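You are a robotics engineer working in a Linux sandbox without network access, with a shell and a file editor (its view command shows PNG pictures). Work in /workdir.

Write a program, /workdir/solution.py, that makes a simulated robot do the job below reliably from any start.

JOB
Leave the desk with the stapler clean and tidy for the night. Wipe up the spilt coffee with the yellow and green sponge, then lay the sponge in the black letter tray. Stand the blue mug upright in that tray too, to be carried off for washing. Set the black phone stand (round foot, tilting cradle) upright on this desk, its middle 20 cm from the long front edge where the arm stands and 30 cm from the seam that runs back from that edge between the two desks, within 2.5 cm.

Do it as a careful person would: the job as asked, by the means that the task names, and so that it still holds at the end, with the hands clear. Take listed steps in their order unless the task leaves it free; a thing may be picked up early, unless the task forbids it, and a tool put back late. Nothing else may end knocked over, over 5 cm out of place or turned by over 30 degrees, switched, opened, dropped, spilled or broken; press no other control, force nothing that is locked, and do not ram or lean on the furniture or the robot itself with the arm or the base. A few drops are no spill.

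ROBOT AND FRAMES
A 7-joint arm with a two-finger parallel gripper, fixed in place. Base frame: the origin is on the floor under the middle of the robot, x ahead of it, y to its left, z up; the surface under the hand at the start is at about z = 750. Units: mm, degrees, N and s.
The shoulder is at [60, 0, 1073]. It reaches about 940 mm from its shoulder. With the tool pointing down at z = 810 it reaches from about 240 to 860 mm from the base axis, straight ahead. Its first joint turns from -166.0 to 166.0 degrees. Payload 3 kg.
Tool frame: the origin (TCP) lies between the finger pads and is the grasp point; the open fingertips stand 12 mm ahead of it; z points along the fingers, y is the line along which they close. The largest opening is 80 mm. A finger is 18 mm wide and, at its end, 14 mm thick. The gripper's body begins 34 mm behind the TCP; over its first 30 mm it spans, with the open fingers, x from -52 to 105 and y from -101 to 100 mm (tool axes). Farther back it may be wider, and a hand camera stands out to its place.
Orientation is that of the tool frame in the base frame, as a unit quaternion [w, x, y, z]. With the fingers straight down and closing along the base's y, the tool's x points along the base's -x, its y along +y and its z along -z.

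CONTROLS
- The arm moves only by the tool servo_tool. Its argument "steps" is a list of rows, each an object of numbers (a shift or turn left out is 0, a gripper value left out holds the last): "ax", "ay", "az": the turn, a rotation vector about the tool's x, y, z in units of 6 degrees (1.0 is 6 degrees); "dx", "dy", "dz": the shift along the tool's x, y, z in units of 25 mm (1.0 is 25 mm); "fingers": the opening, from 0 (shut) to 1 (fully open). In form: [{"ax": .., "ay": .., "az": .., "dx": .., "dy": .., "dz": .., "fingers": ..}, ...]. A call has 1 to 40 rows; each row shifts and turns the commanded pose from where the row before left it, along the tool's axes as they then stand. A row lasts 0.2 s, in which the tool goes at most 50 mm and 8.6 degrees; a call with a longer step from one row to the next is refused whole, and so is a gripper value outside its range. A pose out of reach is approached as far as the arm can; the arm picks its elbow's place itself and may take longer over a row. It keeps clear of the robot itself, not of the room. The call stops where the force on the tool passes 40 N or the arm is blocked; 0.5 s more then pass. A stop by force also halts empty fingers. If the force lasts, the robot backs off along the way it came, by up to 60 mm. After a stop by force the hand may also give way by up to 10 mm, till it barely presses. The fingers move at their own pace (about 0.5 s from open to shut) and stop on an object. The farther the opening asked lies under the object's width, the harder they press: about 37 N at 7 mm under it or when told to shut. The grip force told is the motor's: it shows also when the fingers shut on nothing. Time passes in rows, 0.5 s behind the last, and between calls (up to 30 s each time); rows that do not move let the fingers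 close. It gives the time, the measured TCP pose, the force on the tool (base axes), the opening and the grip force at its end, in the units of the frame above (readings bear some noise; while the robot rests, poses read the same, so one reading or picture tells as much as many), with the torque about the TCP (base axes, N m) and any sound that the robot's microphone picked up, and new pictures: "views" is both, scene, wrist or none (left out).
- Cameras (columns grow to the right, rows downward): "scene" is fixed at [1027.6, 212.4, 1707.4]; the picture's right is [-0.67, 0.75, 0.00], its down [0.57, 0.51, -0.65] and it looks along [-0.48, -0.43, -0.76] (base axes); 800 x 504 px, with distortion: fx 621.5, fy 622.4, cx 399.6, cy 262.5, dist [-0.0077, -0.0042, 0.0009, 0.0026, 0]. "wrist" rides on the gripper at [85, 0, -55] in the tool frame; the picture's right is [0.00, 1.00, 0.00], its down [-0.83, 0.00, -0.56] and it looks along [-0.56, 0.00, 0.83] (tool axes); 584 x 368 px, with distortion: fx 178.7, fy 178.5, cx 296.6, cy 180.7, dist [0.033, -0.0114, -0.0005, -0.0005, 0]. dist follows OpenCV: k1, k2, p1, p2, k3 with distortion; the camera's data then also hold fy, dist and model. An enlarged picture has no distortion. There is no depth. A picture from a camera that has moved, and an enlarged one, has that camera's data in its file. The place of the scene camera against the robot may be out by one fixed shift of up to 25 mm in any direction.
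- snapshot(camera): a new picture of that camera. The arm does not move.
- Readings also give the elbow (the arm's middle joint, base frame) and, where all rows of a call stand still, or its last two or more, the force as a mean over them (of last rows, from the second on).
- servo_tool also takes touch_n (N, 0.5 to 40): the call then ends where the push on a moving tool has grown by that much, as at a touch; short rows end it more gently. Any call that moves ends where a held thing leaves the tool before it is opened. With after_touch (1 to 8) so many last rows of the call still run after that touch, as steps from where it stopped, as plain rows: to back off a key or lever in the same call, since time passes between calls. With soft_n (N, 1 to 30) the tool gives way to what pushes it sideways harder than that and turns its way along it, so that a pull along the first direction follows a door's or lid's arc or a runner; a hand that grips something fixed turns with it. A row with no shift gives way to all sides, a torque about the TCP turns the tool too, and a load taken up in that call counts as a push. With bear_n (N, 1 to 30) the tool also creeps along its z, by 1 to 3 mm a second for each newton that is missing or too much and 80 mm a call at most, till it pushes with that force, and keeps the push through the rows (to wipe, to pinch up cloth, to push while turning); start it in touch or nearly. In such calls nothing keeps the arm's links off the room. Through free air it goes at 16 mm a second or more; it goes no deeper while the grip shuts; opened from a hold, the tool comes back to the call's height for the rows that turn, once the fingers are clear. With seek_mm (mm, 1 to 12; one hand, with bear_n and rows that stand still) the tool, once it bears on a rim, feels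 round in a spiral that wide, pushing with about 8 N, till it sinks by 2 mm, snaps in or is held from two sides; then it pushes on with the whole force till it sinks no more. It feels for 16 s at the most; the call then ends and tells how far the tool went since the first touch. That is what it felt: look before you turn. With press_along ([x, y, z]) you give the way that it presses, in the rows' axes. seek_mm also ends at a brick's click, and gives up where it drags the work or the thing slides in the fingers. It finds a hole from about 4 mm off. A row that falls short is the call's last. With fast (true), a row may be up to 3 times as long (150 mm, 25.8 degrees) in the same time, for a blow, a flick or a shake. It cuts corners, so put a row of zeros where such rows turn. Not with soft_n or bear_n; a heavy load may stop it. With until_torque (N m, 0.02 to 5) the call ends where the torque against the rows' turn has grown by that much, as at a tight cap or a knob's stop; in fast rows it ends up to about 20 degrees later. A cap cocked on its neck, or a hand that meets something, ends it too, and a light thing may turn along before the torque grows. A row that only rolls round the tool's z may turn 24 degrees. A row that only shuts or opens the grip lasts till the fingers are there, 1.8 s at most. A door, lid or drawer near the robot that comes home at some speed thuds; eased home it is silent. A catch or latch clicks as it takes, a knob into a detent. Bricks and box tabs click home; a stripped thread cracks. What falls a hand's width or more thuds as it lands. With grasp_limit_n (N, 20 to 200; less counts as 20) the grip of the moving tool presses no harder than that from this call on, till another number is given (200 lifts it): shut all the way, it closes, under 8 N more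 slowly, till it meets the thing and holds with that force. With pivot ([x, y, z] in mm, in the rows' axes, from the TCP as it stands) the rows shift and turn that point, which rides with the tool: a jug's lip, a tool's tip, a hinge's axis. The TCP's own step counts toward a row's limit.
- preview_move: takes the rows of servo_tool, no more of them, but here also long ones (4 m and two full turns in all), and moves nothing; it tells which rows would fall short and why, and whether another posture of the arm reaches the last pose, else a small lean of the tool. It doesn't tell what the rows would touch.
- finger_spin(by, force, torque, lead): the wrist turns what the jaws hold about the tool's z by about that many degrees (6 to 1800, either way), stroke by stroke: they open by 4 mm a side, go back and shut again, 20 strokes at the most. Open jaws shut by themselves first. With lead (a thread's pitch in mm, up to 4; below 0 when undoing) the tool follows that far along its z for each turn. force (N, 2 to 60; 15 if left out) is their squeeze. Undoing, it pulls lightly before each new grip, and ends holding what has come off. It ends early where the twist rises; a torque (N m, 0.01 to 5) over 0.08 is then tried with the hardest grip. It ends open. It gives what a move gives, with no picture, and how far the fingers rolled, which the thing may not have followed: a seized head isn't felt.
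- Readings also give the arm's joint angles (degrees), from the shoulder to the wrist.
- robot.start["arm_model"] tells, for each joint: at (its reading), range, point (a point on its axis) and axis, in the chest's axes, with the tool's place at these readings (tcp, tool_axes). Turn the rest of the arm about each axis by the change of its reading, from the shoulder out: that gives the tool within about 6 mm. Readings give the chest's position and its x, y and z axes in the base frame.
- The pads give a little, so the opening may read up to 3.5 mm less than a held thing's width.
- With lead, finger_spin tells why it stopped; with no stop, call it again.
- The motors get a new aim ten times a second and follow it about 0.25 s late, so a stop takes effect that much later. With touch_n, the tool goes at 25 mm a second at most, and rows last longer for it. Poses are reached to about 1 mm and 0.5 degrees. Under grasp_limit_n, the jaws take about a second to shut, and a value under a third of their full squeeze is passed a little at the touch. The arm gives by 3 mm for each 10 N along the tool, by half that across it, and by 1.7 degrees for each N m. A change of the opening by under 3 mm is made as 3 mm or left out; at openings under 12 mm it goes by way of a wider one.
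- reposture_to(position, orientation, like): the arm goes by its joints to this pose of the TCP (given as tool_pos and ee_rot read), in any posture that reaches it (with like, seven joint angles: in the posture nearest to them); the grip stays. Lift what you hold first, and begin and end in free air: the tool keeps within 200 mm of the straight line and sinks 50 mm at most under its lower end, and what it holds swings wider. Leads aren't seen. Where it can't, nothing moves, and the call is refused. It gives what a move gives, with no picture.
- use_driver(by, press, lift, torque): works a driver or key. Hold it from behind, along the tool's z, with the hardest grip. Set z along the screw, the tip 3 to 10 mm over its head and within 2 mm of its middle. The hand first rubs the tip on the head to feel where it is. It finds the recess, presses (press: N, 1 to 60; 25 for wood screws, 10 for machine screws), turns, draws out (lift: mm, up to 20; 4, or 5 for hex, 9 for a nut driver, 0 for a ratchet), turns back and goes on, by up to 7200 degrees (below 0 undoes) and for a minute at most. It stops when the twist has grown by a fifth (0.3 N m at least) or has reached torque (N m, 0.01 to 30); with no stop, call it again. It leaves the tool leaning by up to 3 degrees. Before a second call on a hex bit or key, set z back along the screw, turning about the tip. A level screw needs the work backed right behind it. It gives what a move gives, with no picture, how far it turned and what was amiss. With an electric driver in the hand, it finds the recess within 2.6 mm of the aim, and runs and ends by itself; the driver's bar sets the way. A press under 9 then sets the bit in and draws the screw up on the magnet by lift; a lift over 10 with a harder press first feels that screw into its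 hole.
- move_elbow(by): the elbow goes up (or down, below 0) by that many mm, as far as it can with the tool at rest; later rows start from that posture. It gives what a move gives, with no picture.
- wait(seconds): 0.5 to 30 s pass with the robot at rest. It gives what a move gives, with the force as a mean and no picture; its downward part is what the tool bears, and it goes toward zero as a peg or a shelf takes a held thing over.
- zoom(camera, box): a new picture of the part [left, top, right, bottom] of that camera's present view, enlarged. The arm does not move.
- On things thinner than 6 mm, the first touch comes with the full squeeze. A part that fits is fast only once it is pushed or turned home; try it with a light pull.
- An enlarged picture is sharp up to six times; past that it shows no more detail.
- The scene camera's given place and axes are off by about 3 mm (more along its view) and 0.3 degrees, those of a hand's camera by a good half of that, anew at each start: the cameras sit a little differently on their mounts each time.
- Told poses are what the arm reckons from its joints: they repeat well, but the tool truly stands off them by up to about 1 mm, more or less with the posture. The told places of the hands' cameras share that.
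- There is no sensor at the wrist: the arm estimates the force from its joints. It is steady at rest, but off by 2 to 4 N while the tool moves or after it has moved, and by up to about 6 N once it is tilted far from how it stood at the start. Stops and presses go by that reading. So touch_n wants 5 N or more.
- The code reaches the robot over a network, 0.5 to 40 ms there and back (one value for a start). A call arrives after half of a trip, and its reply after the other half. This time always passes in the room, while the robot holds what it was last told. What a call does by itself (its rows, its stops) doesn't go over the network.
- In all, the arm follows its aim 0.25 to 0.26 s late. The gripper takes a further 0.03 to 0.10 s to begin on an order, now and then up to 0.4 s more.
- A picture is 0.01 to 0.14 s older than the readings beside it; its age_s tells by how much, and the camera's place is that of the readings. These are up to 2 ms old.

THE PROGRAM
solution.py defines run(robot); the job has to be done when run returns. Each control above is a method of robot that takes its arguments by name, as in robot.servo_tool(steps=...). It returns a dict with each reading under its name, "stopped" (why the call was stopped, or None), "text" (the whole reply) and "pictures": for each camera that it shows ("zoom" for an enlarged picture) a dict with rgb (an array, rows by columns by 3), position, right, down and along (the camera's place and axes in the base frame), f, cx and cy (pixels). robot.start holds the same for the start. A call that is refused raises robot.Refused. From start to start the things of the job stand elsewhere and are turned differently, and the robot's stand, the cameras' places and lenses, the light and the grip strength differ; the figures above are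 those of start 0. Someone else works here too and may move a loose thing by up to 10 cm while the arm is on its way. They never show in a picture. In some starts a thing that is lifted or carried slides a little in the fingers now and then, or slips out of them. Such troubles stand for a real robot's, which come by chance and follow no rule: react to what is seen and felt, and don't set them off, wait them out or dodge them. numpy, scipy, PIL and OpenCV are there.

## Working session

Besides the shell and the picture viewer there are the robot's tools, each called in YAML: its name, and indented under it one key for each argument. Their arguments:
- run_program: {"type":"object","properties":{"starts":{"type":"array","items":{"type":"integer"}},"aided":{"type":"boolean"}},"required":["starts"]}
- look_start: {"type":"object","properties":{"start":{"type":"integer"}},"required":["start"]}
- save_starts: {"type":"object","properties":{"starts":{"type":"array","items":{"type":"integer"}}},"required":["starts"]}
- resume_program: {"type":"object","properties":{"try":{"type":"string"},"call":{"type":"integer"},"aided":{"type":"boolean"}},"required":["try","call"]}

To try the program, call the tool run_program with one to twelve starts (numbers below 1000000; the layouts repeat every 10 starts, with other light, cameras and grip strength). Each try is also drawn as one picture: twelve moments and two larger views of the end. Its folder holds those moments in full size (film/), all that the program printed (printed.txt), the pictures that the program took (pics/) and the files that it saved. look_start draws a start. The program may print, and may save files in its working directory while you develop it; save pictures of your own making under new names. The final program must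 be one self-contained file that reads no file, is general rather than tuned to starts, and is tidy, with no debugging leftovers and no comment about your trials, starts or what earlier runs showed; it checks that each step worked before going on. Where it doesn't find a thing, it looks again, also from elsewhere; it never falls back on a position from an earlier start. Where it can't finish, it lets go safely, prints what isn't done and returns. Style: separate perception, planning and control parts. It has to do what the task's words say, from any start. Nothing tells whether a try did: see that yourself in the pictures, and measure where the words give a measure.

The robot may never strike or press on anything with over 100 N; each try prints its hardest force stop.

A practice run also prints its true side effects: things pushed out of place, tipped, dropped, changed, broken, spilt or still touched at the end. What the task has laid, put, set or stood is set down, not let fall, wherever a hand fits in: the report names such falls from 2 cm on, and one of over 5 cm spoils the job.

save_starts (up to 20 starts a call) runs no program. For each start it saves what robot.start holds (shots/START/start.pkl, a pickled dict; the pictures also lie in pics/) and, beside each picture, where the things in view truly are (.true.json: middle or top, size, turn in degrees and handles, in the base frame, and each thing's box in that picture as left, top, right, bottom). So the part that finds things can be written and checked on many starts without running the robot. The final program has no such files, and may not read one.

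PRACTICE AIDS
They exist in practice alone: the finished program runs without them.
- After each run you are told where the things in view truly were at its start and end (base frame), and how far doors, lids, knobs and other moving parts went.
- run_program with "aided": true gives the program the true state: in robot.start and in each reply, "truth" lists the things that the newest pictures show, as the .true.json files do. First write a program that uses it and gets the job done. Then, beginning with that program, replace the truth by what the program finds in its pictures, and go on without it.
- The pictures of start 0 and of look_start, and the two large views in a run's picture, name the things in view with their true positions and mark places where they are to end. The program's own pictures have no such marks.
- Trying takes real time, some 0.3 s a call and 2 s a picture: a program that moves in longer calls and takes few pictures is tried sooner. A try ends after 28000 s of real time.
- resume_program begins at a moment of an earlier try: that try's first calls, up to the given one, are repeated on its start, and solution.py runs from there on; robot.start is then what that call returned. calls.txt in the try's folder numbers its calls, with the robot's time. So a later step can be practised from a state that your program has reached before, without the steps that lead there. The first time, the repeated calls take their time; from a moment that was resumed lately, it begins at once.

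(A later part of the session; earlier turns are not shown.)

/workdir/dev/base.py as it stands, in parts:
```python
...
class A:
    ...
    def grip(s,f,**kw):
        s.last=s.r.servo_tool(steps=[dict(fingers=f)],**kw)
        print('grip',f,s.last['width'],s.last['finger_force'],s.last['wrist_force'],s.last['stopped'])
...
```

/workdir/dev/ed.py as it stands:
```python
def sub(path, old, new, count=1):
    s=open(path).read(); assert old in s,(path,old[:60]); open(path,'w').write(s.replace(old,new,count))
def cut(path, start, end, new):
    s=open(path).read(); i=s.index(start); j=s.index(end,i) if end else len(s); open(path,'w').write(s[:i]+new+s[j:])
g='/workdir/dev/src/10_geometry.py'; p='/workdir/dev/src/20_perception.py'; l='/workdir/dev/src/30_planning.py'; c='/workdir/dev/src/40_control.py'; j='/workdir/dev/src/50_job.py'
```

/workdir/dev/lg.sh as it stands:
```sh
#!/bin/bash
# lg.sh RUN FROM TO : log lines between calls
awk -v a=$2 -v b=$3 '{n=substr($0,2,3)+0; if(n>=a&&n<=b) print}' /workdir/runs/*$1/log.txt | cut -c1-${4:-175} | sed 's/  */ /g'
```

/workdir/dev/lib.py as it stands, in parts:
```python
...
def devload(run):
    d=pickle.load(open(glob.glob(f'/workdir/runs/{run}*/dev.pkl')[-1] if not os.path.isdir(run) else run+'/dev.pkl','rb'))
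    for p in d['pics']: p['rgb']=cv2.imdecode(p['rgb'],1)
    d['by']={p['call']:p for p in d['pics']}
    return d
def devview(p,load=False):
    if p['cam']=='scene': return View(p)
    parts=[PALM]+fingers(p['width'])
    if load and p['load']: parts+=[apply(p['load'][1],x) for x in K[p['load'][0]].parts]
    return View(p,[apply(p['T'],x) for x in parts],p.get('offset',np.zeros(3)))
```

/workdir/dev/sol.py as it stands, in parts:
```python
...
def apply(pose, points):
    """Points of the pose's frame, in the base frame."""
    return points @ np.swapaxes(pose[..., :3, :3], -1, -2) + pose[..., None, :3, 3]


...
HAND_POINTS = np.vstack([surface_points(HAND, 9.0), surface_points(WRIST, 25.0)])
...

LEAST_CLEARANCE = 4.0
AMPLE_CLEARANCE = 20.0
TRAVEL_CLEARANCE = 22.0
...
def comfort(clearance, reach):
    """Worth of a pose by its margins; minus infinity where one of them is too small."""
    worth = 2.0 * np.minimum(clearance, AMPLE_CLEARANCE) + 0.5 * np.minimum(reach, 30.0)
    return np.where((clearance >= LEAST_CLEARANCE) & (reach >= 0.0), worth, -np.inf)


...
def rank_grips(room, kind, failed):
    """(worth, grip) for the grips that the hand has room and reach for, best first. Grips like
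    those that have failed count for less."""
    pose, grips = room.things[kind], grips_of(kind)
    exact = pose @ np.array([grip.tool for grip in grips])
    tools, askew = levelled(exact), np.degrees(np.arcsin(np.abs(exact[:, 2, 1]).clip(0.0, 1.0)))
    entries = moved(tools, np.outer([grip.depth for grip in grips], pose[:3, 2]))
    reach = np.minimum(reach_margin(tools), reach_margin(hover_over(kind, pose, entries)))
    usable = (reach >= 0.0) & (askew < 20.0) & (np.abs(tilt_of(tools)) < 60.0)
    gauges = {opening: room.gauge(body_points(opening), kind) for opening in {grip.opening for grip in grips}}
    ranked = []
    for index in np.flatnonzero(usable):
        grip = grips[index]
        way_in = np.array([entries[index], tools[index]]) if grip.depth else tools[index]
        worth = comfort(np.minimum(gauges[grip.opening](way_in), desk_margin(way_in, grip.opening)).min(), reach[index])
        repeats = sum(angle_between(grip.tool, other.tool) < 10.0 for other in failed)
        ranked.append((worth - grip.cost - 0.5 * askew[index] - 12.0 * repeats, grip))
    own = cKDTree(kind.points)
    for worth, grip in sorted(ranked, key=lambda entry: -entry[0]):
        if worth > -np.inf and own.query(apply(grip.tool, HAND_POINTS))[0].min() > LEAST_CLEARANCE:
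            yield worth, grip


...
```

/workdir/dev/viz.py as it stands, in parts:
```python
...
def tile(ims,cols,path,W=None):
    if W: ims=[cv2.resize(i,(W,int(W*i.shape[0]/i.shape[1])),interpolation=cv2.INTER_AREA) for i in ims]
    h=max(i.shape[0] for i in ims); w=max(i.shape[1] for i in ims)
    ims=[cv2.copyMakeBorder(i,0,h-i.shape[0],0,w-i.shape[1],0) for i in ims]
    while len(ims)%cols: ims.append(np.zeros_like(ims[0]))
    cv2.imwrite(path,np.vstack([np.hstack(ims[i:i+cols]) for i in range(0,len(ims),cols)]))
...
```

```bash
cd /workdir/dev && python3 - <<'E'
from ed import *
sub(l,"LEAST_CLEARANCE = 4.0\n","LEAST_CLEARANCE = 2.0\nTIGHT_CLEARANCE = 5.0\n")
sub(l,'''    worth = 2.0 * np.minimum(clearance, AMPLE_CLEARANCE) + 0.5 * np.minimum(reach, 30.0)
''','''    worth = (2.0 * np.minimum(clearance, AMPLE_CLEARANCE) + 0.5 * np.minimum(reach, 30.0)
             - 10.0 * np.maximum(TIGHT_CLEARANCE - clearance, 0.0))
''')
sub(l,"own.query(apply(grip.tool, HAND_POINTS))[0].min() > LEAST_CLEARANCE","own.query(apply(grip.tool, HAND_POINTS))[0].min() > 2.0 * LEAST_CLEARANCE")
E
python3 q7.py 5 200,20,160; ./lg.sh 023_start143 88 135 200 | grep -v "servo.*q \[.*\] $" ; echo; ./lg.sh 023_start146 100 112 200;  ./lg.sh 023_start146 162 200 200 | grep -v "servo.*q \[.*\] $"
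```

```text
5 200.0 final True op74 tw15 t35 r872 cl4 rm14 rel tw71 slack 26.0 32.0 rep 0 0 [ -2  41  56 142   4  12 -96] 4s
5 20.0 final True op74 tw32 t30 r856 cl16 rm13 rel tw69 slack 28.0 34.0 rep 0 0 [  10   30   48  142   32   13 -112] 4s
5 160.0 final True op74 tw20 t35 r875 cl4 rm10 rel tw65 slack 24.0 31.0 rep 0 0 [  0  40  56 142  13   8 -97] 3s
[ 89 171.5] fit_near mug (416.1 798.5 750.0 y-147 l0) m0.89 s0.87 g0.01 d1.1 0.0s
[ 90 172.4] TRUTH mug [403, 794, 798, -151, 1]
[ 90 172.4] plan_lift [0. 0. 2.] 0.0s
[ 91 173.8] REL [28.7 46.3 23.2] 2
[ 92 173.8] fit_held mug (419.2 802.0 775.0 y-146 l0) m0.92 s0.88 g0.08 dx-3.2 dz0.8 rot-0.0 0.0s
[ 92 173.8] SET_DOWN
[ 92 173.8] route n26 len418 low [24, 24, 24, 24, 24, 24, 54, 24, 52] 0.9s
[ 94 178.4] SLID [35. 45.9 36.5] 3
[ 96 180.3] SLID [44.3 45.5 42.1] 2
[ 97 182.0] SLID [47.6 35. 52.4] 12
[ 99 184.4] servo 4 [705, 562] 882.9 F [-2, 1, -2] w 0.0 20.9 q [47, 59, -8, 66, 23, 24, -23] stopped in row 4: the held thing left the tool; the commanded pose is now the measured one 
[ 99 184.4] SLID [36.3 21.2 73.9] 0
[100 185.6] !! SETBACK the mug has slipped out of the fingers
[100 185.6] FREE_HAND
[100 185.6] LET_GO
[102 187.2] TRUTH mug [695, 583, 801, -166, 0]
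[102 187.2] PICK_UP mug
[102 187.2] LOCATE tray
[106 191.1] fit_resting tray (717.1 504.8 750.0 y-161 l0) m0.89 s0.77 g0.23 0.3s
[106 191.1] LOCATE mug
[110 195.2] fit_resting mug (712.4 587.7 754.0 y-167 l0) m0.91 s1.00 g0.09 0.8s
[110 195.2] fit_resting mug (735.9 556.5 792.0 y55 l90) m0.58 s1.00 g0.13 0.6s
[110 195.2] fit_resting mug (660.9 609.7 792.0 y54 l90) m0.54 s1.00 g0.05 0.6s
[110 195.2] fit_near mug (712.4 587.7 754.0 y-167 l0) m0.91 s1.00 g0.00 d0.0 0.0s
[110 195.2] fit_near mug (735.9 556.5 792.0 y55 l90) m0.58 s1.00 g0.00 d0.0 0.0s
[110 195.2] fit_near mug (660.7 609.7 792.0 y54 l90) m0.54 s1.00 g0.00 d0.1 0.0s
[110 195.2] fit_near mug (712.4 587.7 754.0 y-167 l0) m0.91 s1.00 g0.00 d0.0 0.0s
[110 195.2] fit_near mug (735.9 556.5 792.0 y55 l90) m0.58 s1.00 g0.00 d0.0 0.0s
[110 195.2] fit_near mug (660.7 609.7 792.0 y54 l90) m0.54 s1.00 g0.00 d0.1 0.0s
[110 195.2] fit_leaning mug (711.8 587.7 754.3 y-167 l0) m0.91 s1.00 g0.01 0.3s
[110 195.2] fit_leaning mug (736.6 556.8 792.0 y56 l90) m0.58 s1.00 g0.00 0.3s
[110 195.2] fit_leaning mug (660.2 610.3 792.0 y53 l90) m0.54 s1.00 g0.00 0.3s
[110 195.2] fit_fallen mug (712.4 587.7 754.0 y-167 l0) m0.91 s1.00 g0.00 3.1s
[110 195.2] plan_transfer mug op36 width6 (720.6 552.7 835.0 tw-27 t32) clear 24 desk 75 reach 20 final True 0.4s
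[113 202.2] fit_near tray (709.4 505.1 750.0 y-163 l0) m0.76 s0.64 g0.01 d7.8 0.0s
[113 202.2] fit_near sponge (685.6 448.7 754.0 y-162 l0) m0.96 s0.90 g0.04 d2.8 0.0s
[113 202.2] fit_near mug (711.7 588.0 754.0 y-167 l0) m0.94 s0.96 g0.01 d0.8 0.0s
[115 206.9] fit_near tray (730.6 507.8 750.0 y-172 l0) m0.77 s0.59 g0.00 d13.8 0.0s
[115 206.9] fit_near sponge (629.6 452.0 754.0 y-168 l0) m0.82 s0.91 g0.10 d55.8 0.0s
[115 206.9] fit_near mug (712.2 588.4 754.0 y-166 l0) m0.92 s0.91 g0.00 d0.7 0.0s
[115 206.9] !! SETBACK the sponge may have been moved
[115 206.9] FREE_HAND
[116 208.7] PICK_UP mug
[116 208.7] LOCATE tray
[118 211.5] fit_resting tray (718.8 505.1 750.0 y-161 l0) m0.93 s0.77 g0.23 0.3s
[118 211.5] LOCATE sponge
[120 213.7] fit_resting sponge (685.3 445.9 754.0 y-161 l0) m0.95 s1.00 g0.13 0.1s
[120 213.7] LOCATE mug
[124 217.5] fit_resting mug (712.4 588.1 754.0 y-167 l0) m0.91 s1.00 g0.11 0.8s
[124 217.5] fit_resting mug (737.6 555.2 792.0 y55 l90) m0.59 s1.00 g0.14 0.6s
[124 217.5] fit_resting mug (660.9 609.9 792.0 y52 l90) m0.56 s1.00 g0.06 0.7s
[124 217.5] fit_near mug (712.4 588.1 754.0 y-168 l0) m0.91 s1.00 g0.00 d0.0 0.0s
[124 217.5] fit_near mug (737.7 555.2 792.0 y55 l90) m0.59 s1.00 g0.00 d0.1 0.0s
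[124 217.5] fit_near mug (660.8 610.4 792.0 y53 l90) m0.56 s1.00 g0.00 d0.5 0.0s
[124 217.5] fit_near mug (712.4 588.1 754.0 y-168 l0) m0.91 s1.00 g0.00 d0.0 0.0s
[124 217.5] fit_near mug (737.7 555.2 792.0 y55 l90) m0.59 s1.00 g0.00 d0.1 0.0s
[124 217.5] fit_near mug (660.8 610.4 792.0 y53 l90) m0.56 s1.00 g0.00 d0.5 0.0s
[124 217.5] fit_leaning mug (711.5 587.9 754.3 y-167 l0) m0.92 s1.00 g0.01 0.3s
[124 217.5] fit_leaning mug (737.6 555.7 792.0 y55 l90) m0.59 s1.00 g0.00 0.4s
[124 217.5] fit_leaning mug (661.4 610.4 792.0 y52 l90) m0.56 s1.00 g0.00 0.3s
[124 217.5] fit_fallen mug (712.4 588.1 754.0 y-168 l0) m0.91 s1.00 g0.00 3.3s
[124 217.5] plan_transfer mug op36 width6 (720.2 552.9 835.0 tw-28 t32) clear 23 desk 75 reach 20 final True 0.5s
[127 224.3] fit_near tray (715.1 507.0 750.0 y-164 l0) m0.78 s0.63 g0.01 d4.2 0.0s
[127 224.3] fit_near sponge (685.5 448.9 754.0 y-163 l0) m0.96 s0.91 g0.04 d3.0 0.0s
[127 224.3] fit_near mug (711.8 587.4 754.0 y-167 l0) m0.94 s0.96 g0.02 d1.0 0.0s
[129 228.9] fit_near tray (725.1 509.1 750.0 y-167 l0) m0.76 s0.58 g0.00 d7.4 0.0s
[129 228.9] fit_near sponge (627.3 453.8 754.0 y-176 l0) m0.83 s0.92 g0.14 d58.5 0.0s
[129 228.9] fit_near mug (712.7 588.0 754.0 y-167 l0) m0.93 s0.90 g0.02 d0.3 0.0s
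[129 228.9] !! SETBACK the sponge may have been moved
[129 228.9] FREE_HAND
[130 230.6] PICK_UP mug
[130 230.6] LOCATE tray
[132 233.5] fit_resting tray (717.6 505.8 750.0 y-161 l0) m0.93 s0.77 g0.24 0.3s
[132 233.5] LOCATE sponge
[134 235.5] fit_resting sponge (686.1 445.9 754.0 y-161 l0) m0.94 s1.00 g0.13 0.1s
[134 235.5] LOCATE mug

[100 197.8] servo 13 [398, 738] 889.7 F [-1, -1, 0] w 35.9 0.0 q [71, 55, -6, 65, -10, 48, 50] 
[101 197.8] fit_near mug (382.7 771.0 750.0 y76 l0) m0.94 s1.00 g0.01 d0.6 0.0s
[102 202.6] servo 21 {'touch_n': 7.0} [396, 738] 826.7 F [-1, -2, 0] w 35.9 0.0 q [71, 61, -6, 64, -10, 43, 51] 
[103 202.6] fit_near mug (382.8 771.3 750.0 y75 l0) m0.94 s0.86 g0.00 d0.8 0.0s
[104 203.6] servo 1 [396, 738] 827.5 F [0, -2, 2] w 5.9 38.2 q [71, 60, -6, 64, -11, 42, 51] 
[104 203.6] TRUTH mug [389, 787, 798, 68, 1]
[104 203.6] plan_lift [9. 0. 2.] 0.0s
[105 205.2] servo 5 [405, 738] 851.6 F [-1, 1, -4] w 5.9 38.4 q [70, 59, -6, 64, -10, 45, 50] 
[105 205.2] REL [-4.1 47.9 33.5] 2
[106 205.2] fit_held mug (390.9 770.6 777.0 y70 l0) m0.97 s0.85 g0.05 dx-1.7 dz-2.5 rot-0.1 0.0s
[106 205.2] SET_DOWN
[106 205.2] route n24 len404 low [24, 24, 24, 24, 34, 94, 94, 64] 0.8s
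[107 211.1] servo 22 [623, 475] 879.1 F [-2, -1, -1] w 5.9 38.2 q [54, 42, -15, 92, -5, 35, 50] 
[108 211.1] fit_held mug (624.6 511.5 804.4 y43 l0) m0.97 s0.85 g0.04 dx-0.7 dz-2.5 rot0.0 0.0s
[108 211.1] fit_near tray (762.6 500.7 750.0 y103 l0) m0.80 s0.58 g0.20 d28.4 0.0s
[108 211.1] fit_near sponge (705.5 482.7 754.0 y56 l0) m0.83 s0.19 g0.02 d1.5 0.0s
[108 211.1] !! SETBACK the tray may have been moved
[108 211.1] FREE_HAND
[109 211.9] servo 1 [623, 475] 889.2 F [-3, -3, -4] w 5.9 37.9 q [54, 40, -15, 92, -5, 36, 50] 
[109 211.9] SET_DOWN
[109 211.9] route n19 len411 low [62, 85, 85, 25, 25, 25, 25] 1.1s
[110 215.4] servo 9 [472, 524] 911.2 F [-2, -1, -3] w 5.9 38.1 q [70, 28, -17, 108, -12, 36, 68] 
[111 217.1] servo 6 [434, 413] 852.0 F [0, -1, -4] w 5.9 37.9 q [73, 22, -24, 132, -20, 19, 75] 
[112 218.9] servo 5 [409, 343] 853.6 F [-3, -1, -3] w 5.9 38.0 q [76, 14, -31, 145, -30, 14, 80] 
[162 305.0] TRUTH camera ball head [141, 843, 767, 1, 0]
[162 305.0] REL [33. -3.3 38.3] 1
[163 305.0] fit_held phone stand (206.1 896.4 779.3 y14 l24) m0.86 s0.98 g0.12 dx-6.1 dz2.2 rot-23.9 0.0s
[163 305.0] SET_DOWN
[163 305.0] route n31 len800 low [18, 198, 98, 18, 18, 18, 18, 18, 18, 18, 25] 3.0s
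[169 318.2] fit_held phone stand (151.9 493.5 776.7 y10 l0) m0.87 s0.97 g0.01 dx4.4 dz-3.0 rot-0.0 0.0s
[170 320.8] servo 13 {'touch_n': 5.0} [150, 498] 813.9 F [-3, 0, 0] w 53.0 38.4 q [95, 21, -11, 141, 32, 8, -36] stopped in row 10: TOUCH; the commanded pose now lies on the row's line, as far alon
[170 320.8] LET_GO
[171 321.7] SLID [25.2 -1.9 50.1] 0
[172 323.0] TRUTH phone stand [152, 483, 760, 9, 0]
[172 323.0] STAND_IS_IN_PLACE
[172 323.0] LOCATE phone stand
[181 330.8] fit_resting phone stand (151.4 483.2 750.0 y12 l0) m0.88 s1.00 g0.04 2.0s
[181 330.8] measure_depth 612.9 0.0s
[181 330.8] raised_points 0 0.6s
[181 330.8] FREE_HAND
[181 330.8] PICK_UP phone stand
[181 330.8] LOCATE phone stand
[189 342.6] fit_resting phone stand (151.0 482.9 750.0 y11 l0) m0.87 s1.00 g0.04 2.1s
[189 342.6] measure_depth 612.9 0.0s
[189 342.6] raised_points 0 0.6s
[189 342.6] plan_transfer phone stand op36 width9 (149.5 490.7 803.0 tw111 t0) clear 40 desk 87 reach 47 final True 4.3s
[194 358.5] fit_near phone stand (150.5 483.1 750.0 y9 l0) m0.89 s1.00 g0.01 d0.6 0.0s
[196 362.9] fit_near phone stand (150.1 482.9 750.0 y9 l0) m0.81 s0.97 g0.01 d0.9 0.0s
[197 363.9] TRUTH phone stand [152, 483, 761, 11, 0]
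[197 363.9] plan_lift [0. 0. 2.] 0.2s
[198 365.4] REL [ 0.2 7.7 42.2] 0
[199 365.4] fit_held phone stand (145.1 481.5 766.7 y11 l0) m0.90 s0.77 g0.08 dx-5.9 dz7.5 rot0.0 0.0s
[199 365.4] SET_DOWN
[199 365.4] route n7 len22 low [17, 17, 25] 0.3s
```

```bash
cd /workdir/dev && cat src/20_perception.py
```

```text
# ======================================================================================
# Perception
# ======================================================================================

def ramp(value, zero, one):
    return np.clip((value - zero) / (one - zero), 0.0, 1.0).astype(np.float32)


def blur(image, sigma):
    return cv2.GaussianBlur(image, (0, 0), sigma)


def disc(size):
    return cv2.getStructuringElement(cv2.MORPH_ELLIPSE, (size, size))


class View:
    """A picture freed of lens distortion and colour cast, with its camera.

    hidden lists convex parts (base frame) that stand between the camera and the desk. offset
    is how far the camera sits from its given place, along its own axes. least_white is the
    desk's brightness for pictures that show little of it."""

    def __init__(self, picture, hidden=(), offset=(0.0, 0.0, 0.0), least_white=1.0):
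        self.axes = np.array([picture[name] for name in ("right", "down", "along")], float).T
        self.position = np.array(picture["position"], float) + self.axes @ offset
        self.focal = np.array([picture["f"], picture.get("fy") or picture["f"]], float)
        self.centre = np.array([picture["cx"], picture["cy"]], float)
        rgb = np.asarray(picture["rgb"], np.float32)
        self.size = np.array(rgb.shape[1::-1])
        self.valid = np.ones(rgb.shape[:2], np.float32)
        if picture.get("dist") is not None:
            lens = np.vstack([np.column_stack([np.diag(self.focal), self.centre]), UP])
            rgb, self.valid = (cv2.undistort(image, lens, np.array(picture["dist"], float))
                               for image in (rgb, self.valid))
        self.valid = cv2.erode(((self.valid > 0.99) & (self.silhouette(hidden) == 0)).astype(np.float32), disc(9))
        self.grey = rgb.mean(2)
        seen = self.grey[self.valid > 0] if self.valid.any() else self.grey
        self.black, self.white = np.maximum(np.percentile(seen, (0.3, 80.0)), (0.0, least_white))
        neutral = (self.grey > 0.6 * self.white) & (rgb.max(2) < 250.0)
        cast = np.median(rgb[neutral] / self.grey[neutral][:, None], 0) if neutral.any() else 1.0
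        self.colour = blur(rgb, 0.8) / cast
        self._evidence = {}

    def project(self, points):
        local = (points - self.position) @ self.axes
        return local[..., :2] / np.maximum(local[..., 2:], 1e-3) * self.focal + self.centre

    def on_level(self, pixels, z):
        """Where the rays of these pixels meet the level z."""
        plane = (np.asarray(pixels, float) - self.centre) / self.focal
        rays = plane @ self.axes[:, :2].T + self.axes[:, 2]
        return self.position + rays * (z - self.position[2]) / np.minimum(rays[..., 2:], -1e-3)

    def sample(self, image, grid):
        """The image's values at a two-dimensional array of points; zero outside it."""
        pixels = np.clip(self.project(grid), -9.0, 9999.0).astype(np.float32)
        return cv2.remap(image, pixels, None, cv2.INTER_LINEAR)

    def outline(self, corners, near=8.0):
        """Pixels round a convex part, cut off where it passes behind the camera."""
        depth = (corners - self.position) @ self.axes[:, 2] - near
        ahead = depth > 0
        if not ahead.all():
            share = depth[ahead, None] / (depth[ahead, None] - depth[~ahead])
            cuts = corners[ahead, None] + (corners[~ahead] - corners[ahead, None]) * share[..., None]
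            corners = np.vstack([corners[ahead], cuts.reshape(-1, 3)])
        return self.project(corners)

    def silhouette(self, parts, holes=(), corner=(0, 0), size=None, scale=1.0):
        """Mask of the parts less the holes, in a scaled window of the picture."""
        mask = np.zeros((self.size if size is None else size)[::-1], np.uint8)
        for value, group in ((1, parts), (0, holes)):
            for corners in group:
                pixels = (self.outline(corners) - corner + 0.5) * scale - 0.5
                if len(pixels):
                    cv2.fillConvexPoly(mask, cv2.convexHull(np.round(pixels * 16).astype(np.int32)), value, shift=4)
        return mask

    def without(self, points=(), parts=(), radius=4.0):
        """This view less what the convex parts cover, and balls round the points."""
        view = copy.copy(self)
        view.valid, view._evidence = self.valid * (1 - cv2.dilate(self.silhouette(parts), disc(9))), {}
        points = np.reshape(points, (-1, 3))
        depths = (points - self.position) @ self.axes[:, 2]
        pixels, sizes = self.project(points), radius * self.focal[0] / np.maximum(depths, radius)
        shown = (depths > 0.0) & (np.abs(pixels - self.size / 2) < self.size / 2 + sizes[:, None]).all(1)
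        for (x, y), size in zip(pixels[shown], sizes[shown]):
            cv2.circle(view.valid, (int(x), int(y)), int(size) + 1, 0.0, -1)
        return view

    def nearer(self, points, than):
        """Which of the points are nearer to the camera than another point."""
        return np.linalg.norm(points - self.position, axis=1) < np.linalg.norm(than - self.position)

    def lightness(self):
        """Brightness from 0 for black to 1 for the desk's white."""
        return (blur(self.grey, 0.7) - self.black) / max(self.white - self.black, 1.0)

    def evidence(self, tint):
        """How surely each pixel has this tint, from 0 to 1."""
        if tint not in self._evidence:
            self._evidence[tint] = TINTS[tint](self) * self.valid
        return self._evidence[tint]

    def excess(self, more, less):
        """Logarithm of the ratio of two colour channels, damped where it is too dark to tell."""
        floor = 0.1 * self.white
        return np.log((self.colour[..., "rgb".index(more)] + floor) / (self.colour[..., "rgb".index(less)] + floor))


def blue(view):
    return ramp(view.excess("b", "r"), 0.18, 0.38) * ramp(view.excess("g", "r"), -0.02, 0.06)


def green_or_yellow(view):
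    green = ramp(view.excess("g", "r"), 0.12, 0.28) * ramp(view.excess("g", "b"), 0.04, 0.16)
    yellow = ramp(view.excess("g", "b"), 0.14, 0.30) * ramp(view.excess("r", "g"), 0.26, 0.18)
    return np.maximum(green, yellow)


def brown(view):
    return ramp(view.excess("r", "b"), 0.2, 0.45) * ramp(view.excess("r", "g"), 0.12, 0.24)


def black(view):
    coloured = np.maximum.reduce([tint(view) for tint in (blue, green_or_yellow, brown)])
    return ramp(view.lightness(), 0.48, 0.22) * (1.0 - coloured)


TINTS = {"blue": blue, "green or yellow": green_or_yellow, "brown": brown, "black": black}


def camera_offset(views, tool, opening):
    """How far the hand's camera sits from where the views place it, measured on the finger pads,
    which alone are black in all of them; None if they do not stand out. tool is the last view's."""
    view = views[-1]
    dark = ramp(np.maximum.reduce([each.lightness() for each in views]), 0.55, 0.35)
    pixels = np.dstack(np.meshgrid(*map(np.arange, view.size))).astype(float)
    rows, sides = [], []
    for side in (-1, 1):
        pad = apply(tool, (PAD_MIDDLE + (0.0, opening / 2, 0.0))[None] * (1, side, 1))[0]
        middle = view.project(pad)
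        for _ in range(4):
            weight = dark * (np.linalg.norm(pixels - middle, axis=-1) < 0.145 * view.focal[0])
            if not 0.026 < weight.sum() / view.focal.prod() < 0.046:
                return None
            middle = np.tensordot(weight, pixels) / weight.sum()
        on_ray = np.column_stack([np.eye(2), (view.centre - middle) / view.focal])
        rows.append(on_ray)
        sides.append(on_ray @ ((pad - view.position) @ view.axes))
    return np.linalg.lstsq(np.vstack(rows), np.concatenate(sides), rcond=None)[0]


# ---- The desk --------------------------------------------------------------------------

class Desk:
    """The desk's frame has its origin where the seam meets the front edge. u runs from
    that edge toward the partition, v from the seam along the edge."""

    def __init__(self, corner, inward, along, depth):
        self.corner, self.inward, self.along, self.depth = corner, inward, along, depth
        self.yaw = heading(inward)

    def point(self, u, v, z=DESK_Z):
        u, v, z = (np.asarray(value, float)[..., None] for value in (u, v, z))
        return self.corner + u * self.inward + v * self.along + (z - DESK_Z) * UP

    def uv(self, points):
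        return (points - self.corner) @ self.inward, (points - self.corner) @ self.along

    def partition(self):
        """The corners of the partition, which stands over the rear seam."""
        us = self.depth + PARTITION_BEFORE_SEAM * np.array([-1.0, 1.0])
        return self.point(*block(us, (0.0, DESK_LENGTH), (DESK_Z, DESK_Z + PARTITION_HEIGHT)).T)

    def holds(self, points, margin=0.0):
        u, v = self.uv(points)
        return (u > margin) & (u < self.depth - margin) & (v > margin) & (v < DESK_LENGTH - margin)


def level_grid(centre, half, step, z=DESK_Z):
    span = np.arange(-half, half + 1e-6, step)
    x, y = np.meshgrid(centre[0] + span, centre[1] + span, indexing="ij")
    return np.stack([x, y, np.full_like(x, z)], -1)


def thin_lines(view):
    """How surely each pixel lies on a thin dark line across a light surface."""
    grey = blur(view.grey, 0.6)
    filled = cv2.morphologyEx(grey, cv2.MORPH_CLOSE, disc(7 if view.focal[0] < 400 else 11))
    return ramp((filled - grey) / (filled + 1.0), 0.04, 0.14) * (filled > 0.5 * view.white) * view.valid


def blend(views, images, grid):
    """Mean of the images at the grid's points, over the views that see each point."""
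    seen = sum(view.sample(view.valid, grid) for view in views)
    return sum(view.sample(image, grid) for view, image in zip(views, images)) / np.maximum(seen, 1.0)


def line_votes(points, weights, angle, reach=1300):
    """Weight of the points on each line at right angles to a heading, in 2 mm bins."""
    bins = np.round((points @ direction(angle) + reach) / 2.0).astype(int)
    votes = np.bincount(np.clip(bins, 0, reach), weights, reach + 1)
    return np.convolve(votes, (0.5, 1.0, 0.5), "same"), np.arange(reach + 1) * 2.0 - reach


def find_desk(views, inside):
    """The desk's frame, from the seams and the front edge; inside is a point on the desk."""
    grid = level_grid((0.0, 0.0), 1200.0, 2.0)
    lines = [thin_lines(view) for view in views]
    weight = blend(views, lines, grid)
    points, weights = grid[weight > 0.1], weight[weight > 0.1]
    if len(points) < 200:
        return None

    def crossing(angle):
        """The rear seam lies beyond the things; the side seam is square to it."""
        ahead, offsets = line_votes(points, weights, angle)
        ahead *= offsets > inside @ direction(angle)
        aside, _ = line_votes(points, weights, angle + 90.0)
        aside *= np.abs(offsets) < 550.0
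        return ahead.max() * aside.max(), angle, offsets[ahead.argmax()], offsets[aside.argmax()]

    rough = max(crossing(angle) for angle in heading(inside) + np.arange(-85.0, 85.0, 0.5))
    strength, yaw, rear, side = max(crossing(rough[1] + step) for step in np.arange(-0.6, 0.61, 0.1))
    if strength < 60.0 ** 2:
        return None
    inward, left = direction(yaw), direction(yaw + 90.0)

    us = np.arange(rear - 900.0, rear - 300.0, 1.0)
    strip = (us[:, None, None] * inward + (side + np.arange(-900.0, 900.0, 3.0))[:, None] * left + DESK_Z * UP)
    on_seam = blend(views, lines, strip[:, 298:303]).max(1) > 0.15
    seam_start = np.argmax(np.cumsum((on_seam - 0.4)[::-1])[::-1])
    steps = []
    for view in views:
        layer = blur(np.log(view.sample(view.grey, strip) + 0.15 * view.white), 1.5)
        seen = cv2.erode(view.sample(view.valid, strip), disc(9)) > 0.99
        steps.append(ramp(np.abs(np.gradient(layer, axis=0)), 0.003, 0.05) * seen)
    edge = np.mean(steps, 0).sum(1) * (np.abs(us - us[seam_start]) < 25.0)
    if edge.max() < 10.0:
        return None
    front = np.average(us, weights=np.maximum(edge - 0.7 * edge.max(), 0.0) * (np.abs(us - us[edge.argmax()]) < 8.0))
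    along = left * np.sign(inside @ left - side)
    return Desk(front * inward + side * left + DESK_Z * UP, inward, along, rear - front)


def measure_depth(views, desk):
    """The rear seam's distance from the front edge, from close views."""
    us = desk.depth + np.arange(-14.0, 14.1, 0.5)
    strip = desk.point(*np.meshgrid(us, np.arange(0.0, DESK_LENGTH, 2.0), indexing="ij"))
    votes = blend(views, [thin_lines(view) for view in views], strip).sum(1)
    return np.average(us, weights=np.maximum(votes - 0.7 * votes.max(), 0.0)) if votes.max() > 30.0 else desk.depth


# ---- The things ------------------------------------------------------------------------

# match: how well the silhouette and the tint agree, from 0 to 1. seen: the share of the
# silhouette that the views show. gain: by how much the match beats that of the first guess.
Sighting = namedtuple("Sighting", "pose match seen gain")


class Window:
    """The part of a view round a thing, for comparing its silhouette with the picture."""

    def __init__(self, view, kind, centre, slack):
        self.view, self.kind = view, kind
        half, half_height = kind.radius + slack, kind.height / 2 + 20.0
        pixels = view.outline(centre + block((-half, half), (-half, half), (-half_height, half_height)))
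        pixels = np.clip(pixels, 0, view.size) if len(pixels) else np.zeros((1, 2))
        self.corner, end = pixels.min(0).astype(int), pixels.max(0).astype(int)
        self.empty = (end - self.corner).min() < 8
        if self.empty:
            return
        pixels_across = 2 * kind.radius * view.focal[0] / np.linalg.norm(centre - view.position)
        self.scale = min(150.0 / pixels_across, 3.0, 500.0 / (end - self.corner).max())
        method = cv2.INTER_AREA if self.scale < 1.0 else cv2.INTER_LINEAR
        self.evidence, self.valid = (
            cv2.resize(image[self.corner[1]:end[1], self.corner[0]:end[0]], None, None, self.scale, self.scale, method)
            for image in (view.evidence(kind.tint), view.valid))
        self.weight = min(1.0, 1.0 / self.scale)

    def compare(self, pose):
        """Weighted areas: tint within the silhouette, tint just outside it, the seen part of
        the silhouette, and all of it."""
        from_above = (self.view.position - place(pose)) @ pose[:3, 2] > self.kind.height
        mask = self.view.silhouette([apply(pose, part) for part in self.kind.parts],
                                    [apply(pose, hole) for hole in self.kind.holes if from_above],
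                                    self.corner, self.evidence.shape[::-1], self.scale)
        x, y, w, h = cv2.boundingRect(mask)
        area = np.s_[max(y - 6, 0):y + h + 6, max(x - 6, 0):x + w + 6]
        mask, evidence = mask[area], self.evidence[area]
        within = float((evidence * mask).sum())
        around = float((evidence * cv2.dilate(mask, np.ones((11, 11), np.uint8))).sum()) - within
        return self.weight * np.array([within, around, (self.valid[area] * mask).sum(), mask.sum()])


def climb(score, start, steps, rounds=5):
    """Pattern search for the values with the highest score."""
    best, steps = np.array(start, float), np.array(steps, float)
    top = score(best)
    moves = np.vstack([np.eye(len(best)), -np.eye(len(best))])
    for _ in range(rounds):
        for _ in range(12):
            before = top
            for move in moves:
                value = score(best + move * steps)
                if value > top:
                    top, best = value, best + move * steps
            if top == before:
                break
        steps /= 2.0
    return top, best


def fit(kind, views, make_pose, groups, steps, slack):
    """The pose, among those that make_pose gives, whose silhouettes match the views best.
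    The search sets out from the two best guesses of each group."""
    centre = np.mean([kind.middle(make_pose(*group[0])) for group in groups], 0)
    windows = [window for window in (Window(view, kind, centre, slack) for view in views) if not window.empty]
    if not windows:
        return Sighting(make_pose(*groups[0][0]), 0.0, 0.0, 0.0)

    def areas(values):
        pose = make_pose(*values)
        return sum(window.compare(pose) for window in windows)

    def score(values):
        within, around, seen, whole = areas(values)
        return within / (seen + around + 0.1 * (whole - seen) + 1.0)

    rough = [climb(score, guess, steps, 2) for group in groups for guess in sorted(group, key=score)[-2:]]
    fine = [climb(score, values, np.array(steps) / 2.0) for _, values in sorted(rough, key=lambda found: found[0])[-3:]]
    top, best = max(fine, key=lambda found: found[0])
    within, around, seen, whole = areas(best)
    return Sighting(make_pose(*best), within / max(seen + around, 1.0), seen / max(whole, 1.0), top - score(groups[0][0]))


def fit_resting(kind, views, spots, rest):
    """The thing near one of the spots and turned any way; rest is its pose at the origin."""
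    def make_pose(x, y, yaw):
        return standing(x, y, 0.0, yaw) @ rest

    spots = np.atleast_2d(spots)[:, :2]
    yaws = np.arange(0.0, kind.turns, 20.0)
    steps = (4.0 + kind.radius / 15.0, 4.0 + kind.radius / 15.0, 10.0)
    first = fit(kind, views, make_pose, [[(x, y, yaw) for yaw in yaws] for x, y in spots], steps,
                50.0 + np.abs(spots - spots.mean(0)).max())
    x, y, _ = place(first.pose @ inverse(rest))
    return fit(kind, views, make_pose, [[(x, y, yaw)] for yaw in yaws], steps, 40.0)


def fit_leaning(kind, views, pose, level):
    """The thing near this pose, leaning any way with its lowest point on the level."""
    def make_pose(dx, dy, yaw, pitch, roll):
        about_middle = turn("z", yaw) @ turn("y", pitch) @ turn("x", roll) @ shift(*-middle)
        return kind.resting(moved(about_middle @ pose, middle + (dx, dy, 0.0)), level)

    middle = kind.middle(pose)
    guesses = [(0.0, 0.0, 0.0, pitch, roll) for pitch, roll in ((0, 0), (20, 0), (-20, 0), (0, 20), (0, -20))]
    return fit(kind, views, make_pose, [[guess] for guess in guesses], (4.0, 4.0, 8.0, 8.0, 8.0), 40.0)


def fit_fallen(kind, views, spots, level, solids):
    """The thing near one of the spots: standing, toppled, or leaning on one of the solids."""
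    rests = [np.eye(4)] + [kind.tipped(*topple) for topple in kind.topples]
    rough = [fit_resting(kind, views, spots, moved(rest, level * UP)).pose for rest in rests]
    likely = max((fit_near(kind, views, pose) for pose in rough), key=lambda sighting: sighting.match)
    views = [unobstructed(view, kind, likely.pose, solids) for view in views]
    resting = max((fit_near(kind, views, pose) for pose in rough), key=lambda sighting: sighting.match)
    leaning = max((fit_leaning(kind, views, pose, level) for pose in rough), key=lambda sighting: sighting.match)
    return leaning if leaning.match > resting.match + 0.03 else resting


def fit_near(kind, views, pose):
    """The thing on the same level as this pose, and only a little shifted or turned."""
    x, y, _ = place(pose)
    return fit(kind, views, lambda dx, dy, yaw: standing(x + dx, y + dy, 0.0, yaw) @ shift(-x, -y, 0.0) @ pose,
               [[(0.0, 0.0, 0.0)]], (4.0, 4.0, 6.0), 40.0)


def has_moved(kind, view, pose, leeway):
    """Whether the view shows that the thing has left this pose. A leeway over 1 asks for plainer signs."""
    sighting = fit_near(kind, [view], pose)
    elsewhere = distance(sighting.pose, pose) > leeway * max(9.0, kind.radius / 8.0) and sighting.gain > 0.09
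    return sighting.seen > 0.3 and (sighting.match < 0.5 / leeway or elsewhere)


def fit_held(kind, view, tool, hold):
    """The thing between the fingers, where it can slide along the pads and turn between them."""
    return fit(kind, [view], lambda x, z, angle: tool @ shift(x, 0.0, z) @ turn("y", angle) @ hold,
               [[(0.0, 0.0, 0.0)]], (2.0, 2.0, 3.0), 40.0)


def unobstructed(view, kind, pose, solids):
    """The view less the solids that hide the thing or, beside it, could pass for a black thing."""
    before = view.nearer(solids, kind.middle(pose))
    view = view.without(solids[before])
    if kind.tint == "black":
        outline = view.silhouette([apply(pose, part) for part in kind.parts])
        view.valid = np.where(outline, view.valid, view.without(solids[~before]).valid)
    return view


def patches(views, tint, z, smallest):
    """Middles of the patches of a tint on the level z, with their areas; largest first."""
    grid = level_grid((0.0, 0.0), 1200.0, 4.0, z)
    found = []
    for view in views:
        mask = (view.sample(view.evidence(tint), grid) > 0.5).astype(np.uint8)
        count, labels = cv2.connectedComponents(cv2.morphologyEx(mask, cv2.MORPH_CLOSE, disc(5)))
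        found += [(16.0 * (labels == label).sum(), grid[labels == label].mean(0)) for label in range(1, count)]
    return [point for area, point in sorted(found, key=lambda patch: -patch[0]) if area > smallest]


def black_spots(views, area, radius, apart, z):
    """Middles of the discs of this radius that are black in the views, blackest first.
    area tells which points of the level z are to be searched."""
    step = max(2.0, radius / 20.0)
    grid = level_grid(np.mean([view.position for view in views], 0), 1000.0, step, z)
    dark = blend(views, [view.evidence("black") for view in views], grid) * area(grid)
    kernel = disc(int(2 * radius / step) | 1).astype(np.float32)
    cover = cv2.filter2D(dark.astype(np.float32), -1, kernel / kernel.sum())
    spots = []
    while cover.max() > 0.4 and len(spots) < 16:
        spots.append(grid[np.unravel_index(cover.argmax(), cover.shape)])
        cover[np.linalg.norm(grid - spots[-1], axis=-1) < apart] = 0.0
    return spots


def find_spill(views, desk):
    """Points that cover the largest brown patch on the desk, or None."""
    grid = level_grid(desk.point(desk.depth / 2, DESK_LENGTH / 2), 660.0, 2.0)
    stain = blend(views, [view.evidence("brown") for view in views], grid) * desk.holds(grid)
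    count, labels, stats, _ = cv2.connectedComponentsWithStats(
        cv2.morphologyEx((stain > 0.3).astype(np.uint8), cv2.MORPH_CLOSE, disc(15)))
    if count < 2 or stats[1:, cv2.CC_STAT_AREA].max() * 4.0 < 500.0:
        return None
    return grid[labels == 1 + stats[1:, cv2.CC_STAT_AREA].argmax()]


def coffee_left(view, spill):
    """How much browner than the desk round it the worst part of the spill's place still is,
    and which share of that place the view shows."""
    grid = level_grid(spill.mean(0), 100.0, 2.0)
    away = cKDTree(spill).query(grid)[0]
    bare = view.valid * (1.0 - np.maximum.reduce([view.evidence(tint) for tint in ("blue", "green or yellow", "black")]))
    seen = view.sample(cv2.erode(bare, disc(5)), grid) > 0.7
    on, beside = seen & (away < 6.0), seen & (away > 12.0) & (away < 40.0)
    if not on.any() or not beside.any():
        return 0.0, 0.0
    brownness = view.sample(view.excess("r", "b"), grid)
    brownness = blur((brownness - np.median(brownness[beside])) * seen, 2.0)
    return float(brownness[on].max()), on.sum() / (away < 6.0).sum()


def raised_points(views, centre, half=170.0):
    """Points on whatever rises from the desk round centre, by matching the views level by level."""
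    details = []
    for view in views:
        level = np.log(view.grey + 0.1 * view.white) * view.valid
        fine, coarse = (blur(level, sigma) / np.maximum(blur(view.valid, sigma), 1e-3) for sigma in (2.0, 6.0))
        details.append(np.tanh((fine - coarse) / 0.03) * view.valid)
    heights = np.arange(-4.0, 100.0, 2.0)
    agreement = []
    for height in heights:
        grid = level_grid(centre, half, 1.5, DESK_Z + height)
        layers = np.array([view.sample(detail, grid) for view, detail in zip(views, details)])
        agreement.append(blur(layers.mean(0) ** 2, 3.5) / (blur((layers ** 2).mean(0), 3.5) + 0.018))
    grid[..., 2] = DESK_Z + heights[np.argmax(agreement, 0)]
    sure = (np.max(agreement, 0) > 0.72) & (grid[..., 2] > DESK_Z + 8.0)
    return grid[cv2.morphologyEx(sure.astype(np.uint8), cv2.MORPH_OPEN, disc(3)) > 0]
```

```bash
cd /workdir/dev && ./lg.sh 023_start146 150 169 200; cat > q9.py <<'E'
from w1 import *
ims=[]
for run,calls in (('023_start143',(113,115)),('023_start146',(108,161))):
    d=devload(run)
    for c in calls:
        c=min(d['by'],key=lambda k:abs(k-c)); p=d['by'][c]; v=devview(p)
        ims.append(np.clip(v.colour[:,:,::-1]*(200/v.white),0,255).astype(np.uint8).copy())
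viz.tile(ims,2,'t.png',W=700)
E
python3 q9.py
```

```text
[151 287.1] servo 2 [134, 780] 1010.4 F [-1, 0, 0] w 35.9 0.0 q [98, 43, -20, 68, 15, 61, -2] 
[153 288.9] servo 6 [252, 761] 1010.4 F [-3, -1, 0] w 35.9 0.0 q [88, 44, -18, 67, 16, 62, -12] 
[154 288.9] fit_resting phone stand (209.0 865.0 750.0 y14 l0) m0.90 s1.00 g0.05 2.5s
[154 288.9] measure_depth 612.9 0.0s
[154 288.9] raised_points 4015 0.6s
[154 288.9] plan_transfer phone stand op74 width51 (206.7 869.7 811.0 tw14 t35) clear 15 desk 46 reach 6 final True 1.6s
[155 295.4] servo 1 [252, 761] 1010.2 F [-3, -2, 0] w 73.7 0.2 q [88, 44, -19, 67, 16, 62, -12] 
[156 296.9] servo 5 [229, 808] 928.2 F [-4, -1, -1] w 73.7 0.0 q [87, 50, -13, 72, 22, 37, -22] 
[157 298.2] servo 4 [206, 870] 858.2 F [-2, -2, -3] w 73.7 0.0 q [82, 69, -4, 52, 24, 27, -30] 
[158 298.2] fit_near phone stand (210.5 882.5 750.0 y10 l0) m0.82 s1.00 g0.07 d17.6 0.0s
[159 302.1] servo 16 {'touch_n': 7.0} [206, 870] 810.9 F [-3, 0, -1] w 73.7 0.0 q [82, 76, -2, 46, 24, 25, -32] 
[160 302.1] fit_near phone stand (221.0 877.0 750.0 y64 l0) m0.85 s0.47 g0.03 d17.0 0.0s
[161 303.6] servo 1 [206, 870] 810.9 F [-3, 0, -1] w 53.0 38.5 q [82, 76, -2, 46, 24, 25, -32] 
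[161 303.6] plan_lift [0. 0. 2.] 0.1s
[162 305.0] servo 4 [206, 870] 835.3 F [-3, 0, -4] w 53.0 37.6 q [82, 72, -3, 50, 24, 25, -31] 
[162 305.0] TRUTH camera ball head [141, 843, 767, 1, 0]
[162 305.0] REL [33. -3.3 38.3] 1
[163 305.0] fit_held phone stand (206.1 896.4 779.3 y14 l24) m0.86 s0.98 g0.12 dx-6.1 dz2.2 rot-23.9 0.0s
[163 305.0] SET_DOWN
[163 305.0] route n31 len800 low [18, 198, 98, 18, 18, 18, 18, 18, 18, 18, 25] 3.0s
[164 311.5] servo 13 [296, 814] 916.3 F [-1, -1, 1] w 53.0 38.1 q [74, 53, -1, 71, 30, 25, -45] 
[165 313.4] servo 7 [265, 716] 834.0 F [-3, -2, -2] w 53.0 38.2 q [74, 45, 2, 97, 35, 13, -51] 
[166 315.1] servo 6 [175, 642] 833.2 F [-2, 0, -2] w 53.0 37.5 q [86, 33, -3, 117, 33, 9, -40] 
[167 316.9] servo 6 [161, 555] 831.1 F [-1, 0, -1] w 53.0 38.1 q [92, 24, -9, 132, 32, 10, -37] 
[168 318.2] servo 4 [150, 497] 836.6 F [-2, 0, 0] w 53.0 37.8 q [98, 17, -14, 142, 26, 12, -31] 
[169 318.2] fit_held phone stand (151.9 493.5 776.7 y10 l0) m0.87 s0.97 g0.01 dx4.4 dz-3.0 rot-0.0 0.0s
```

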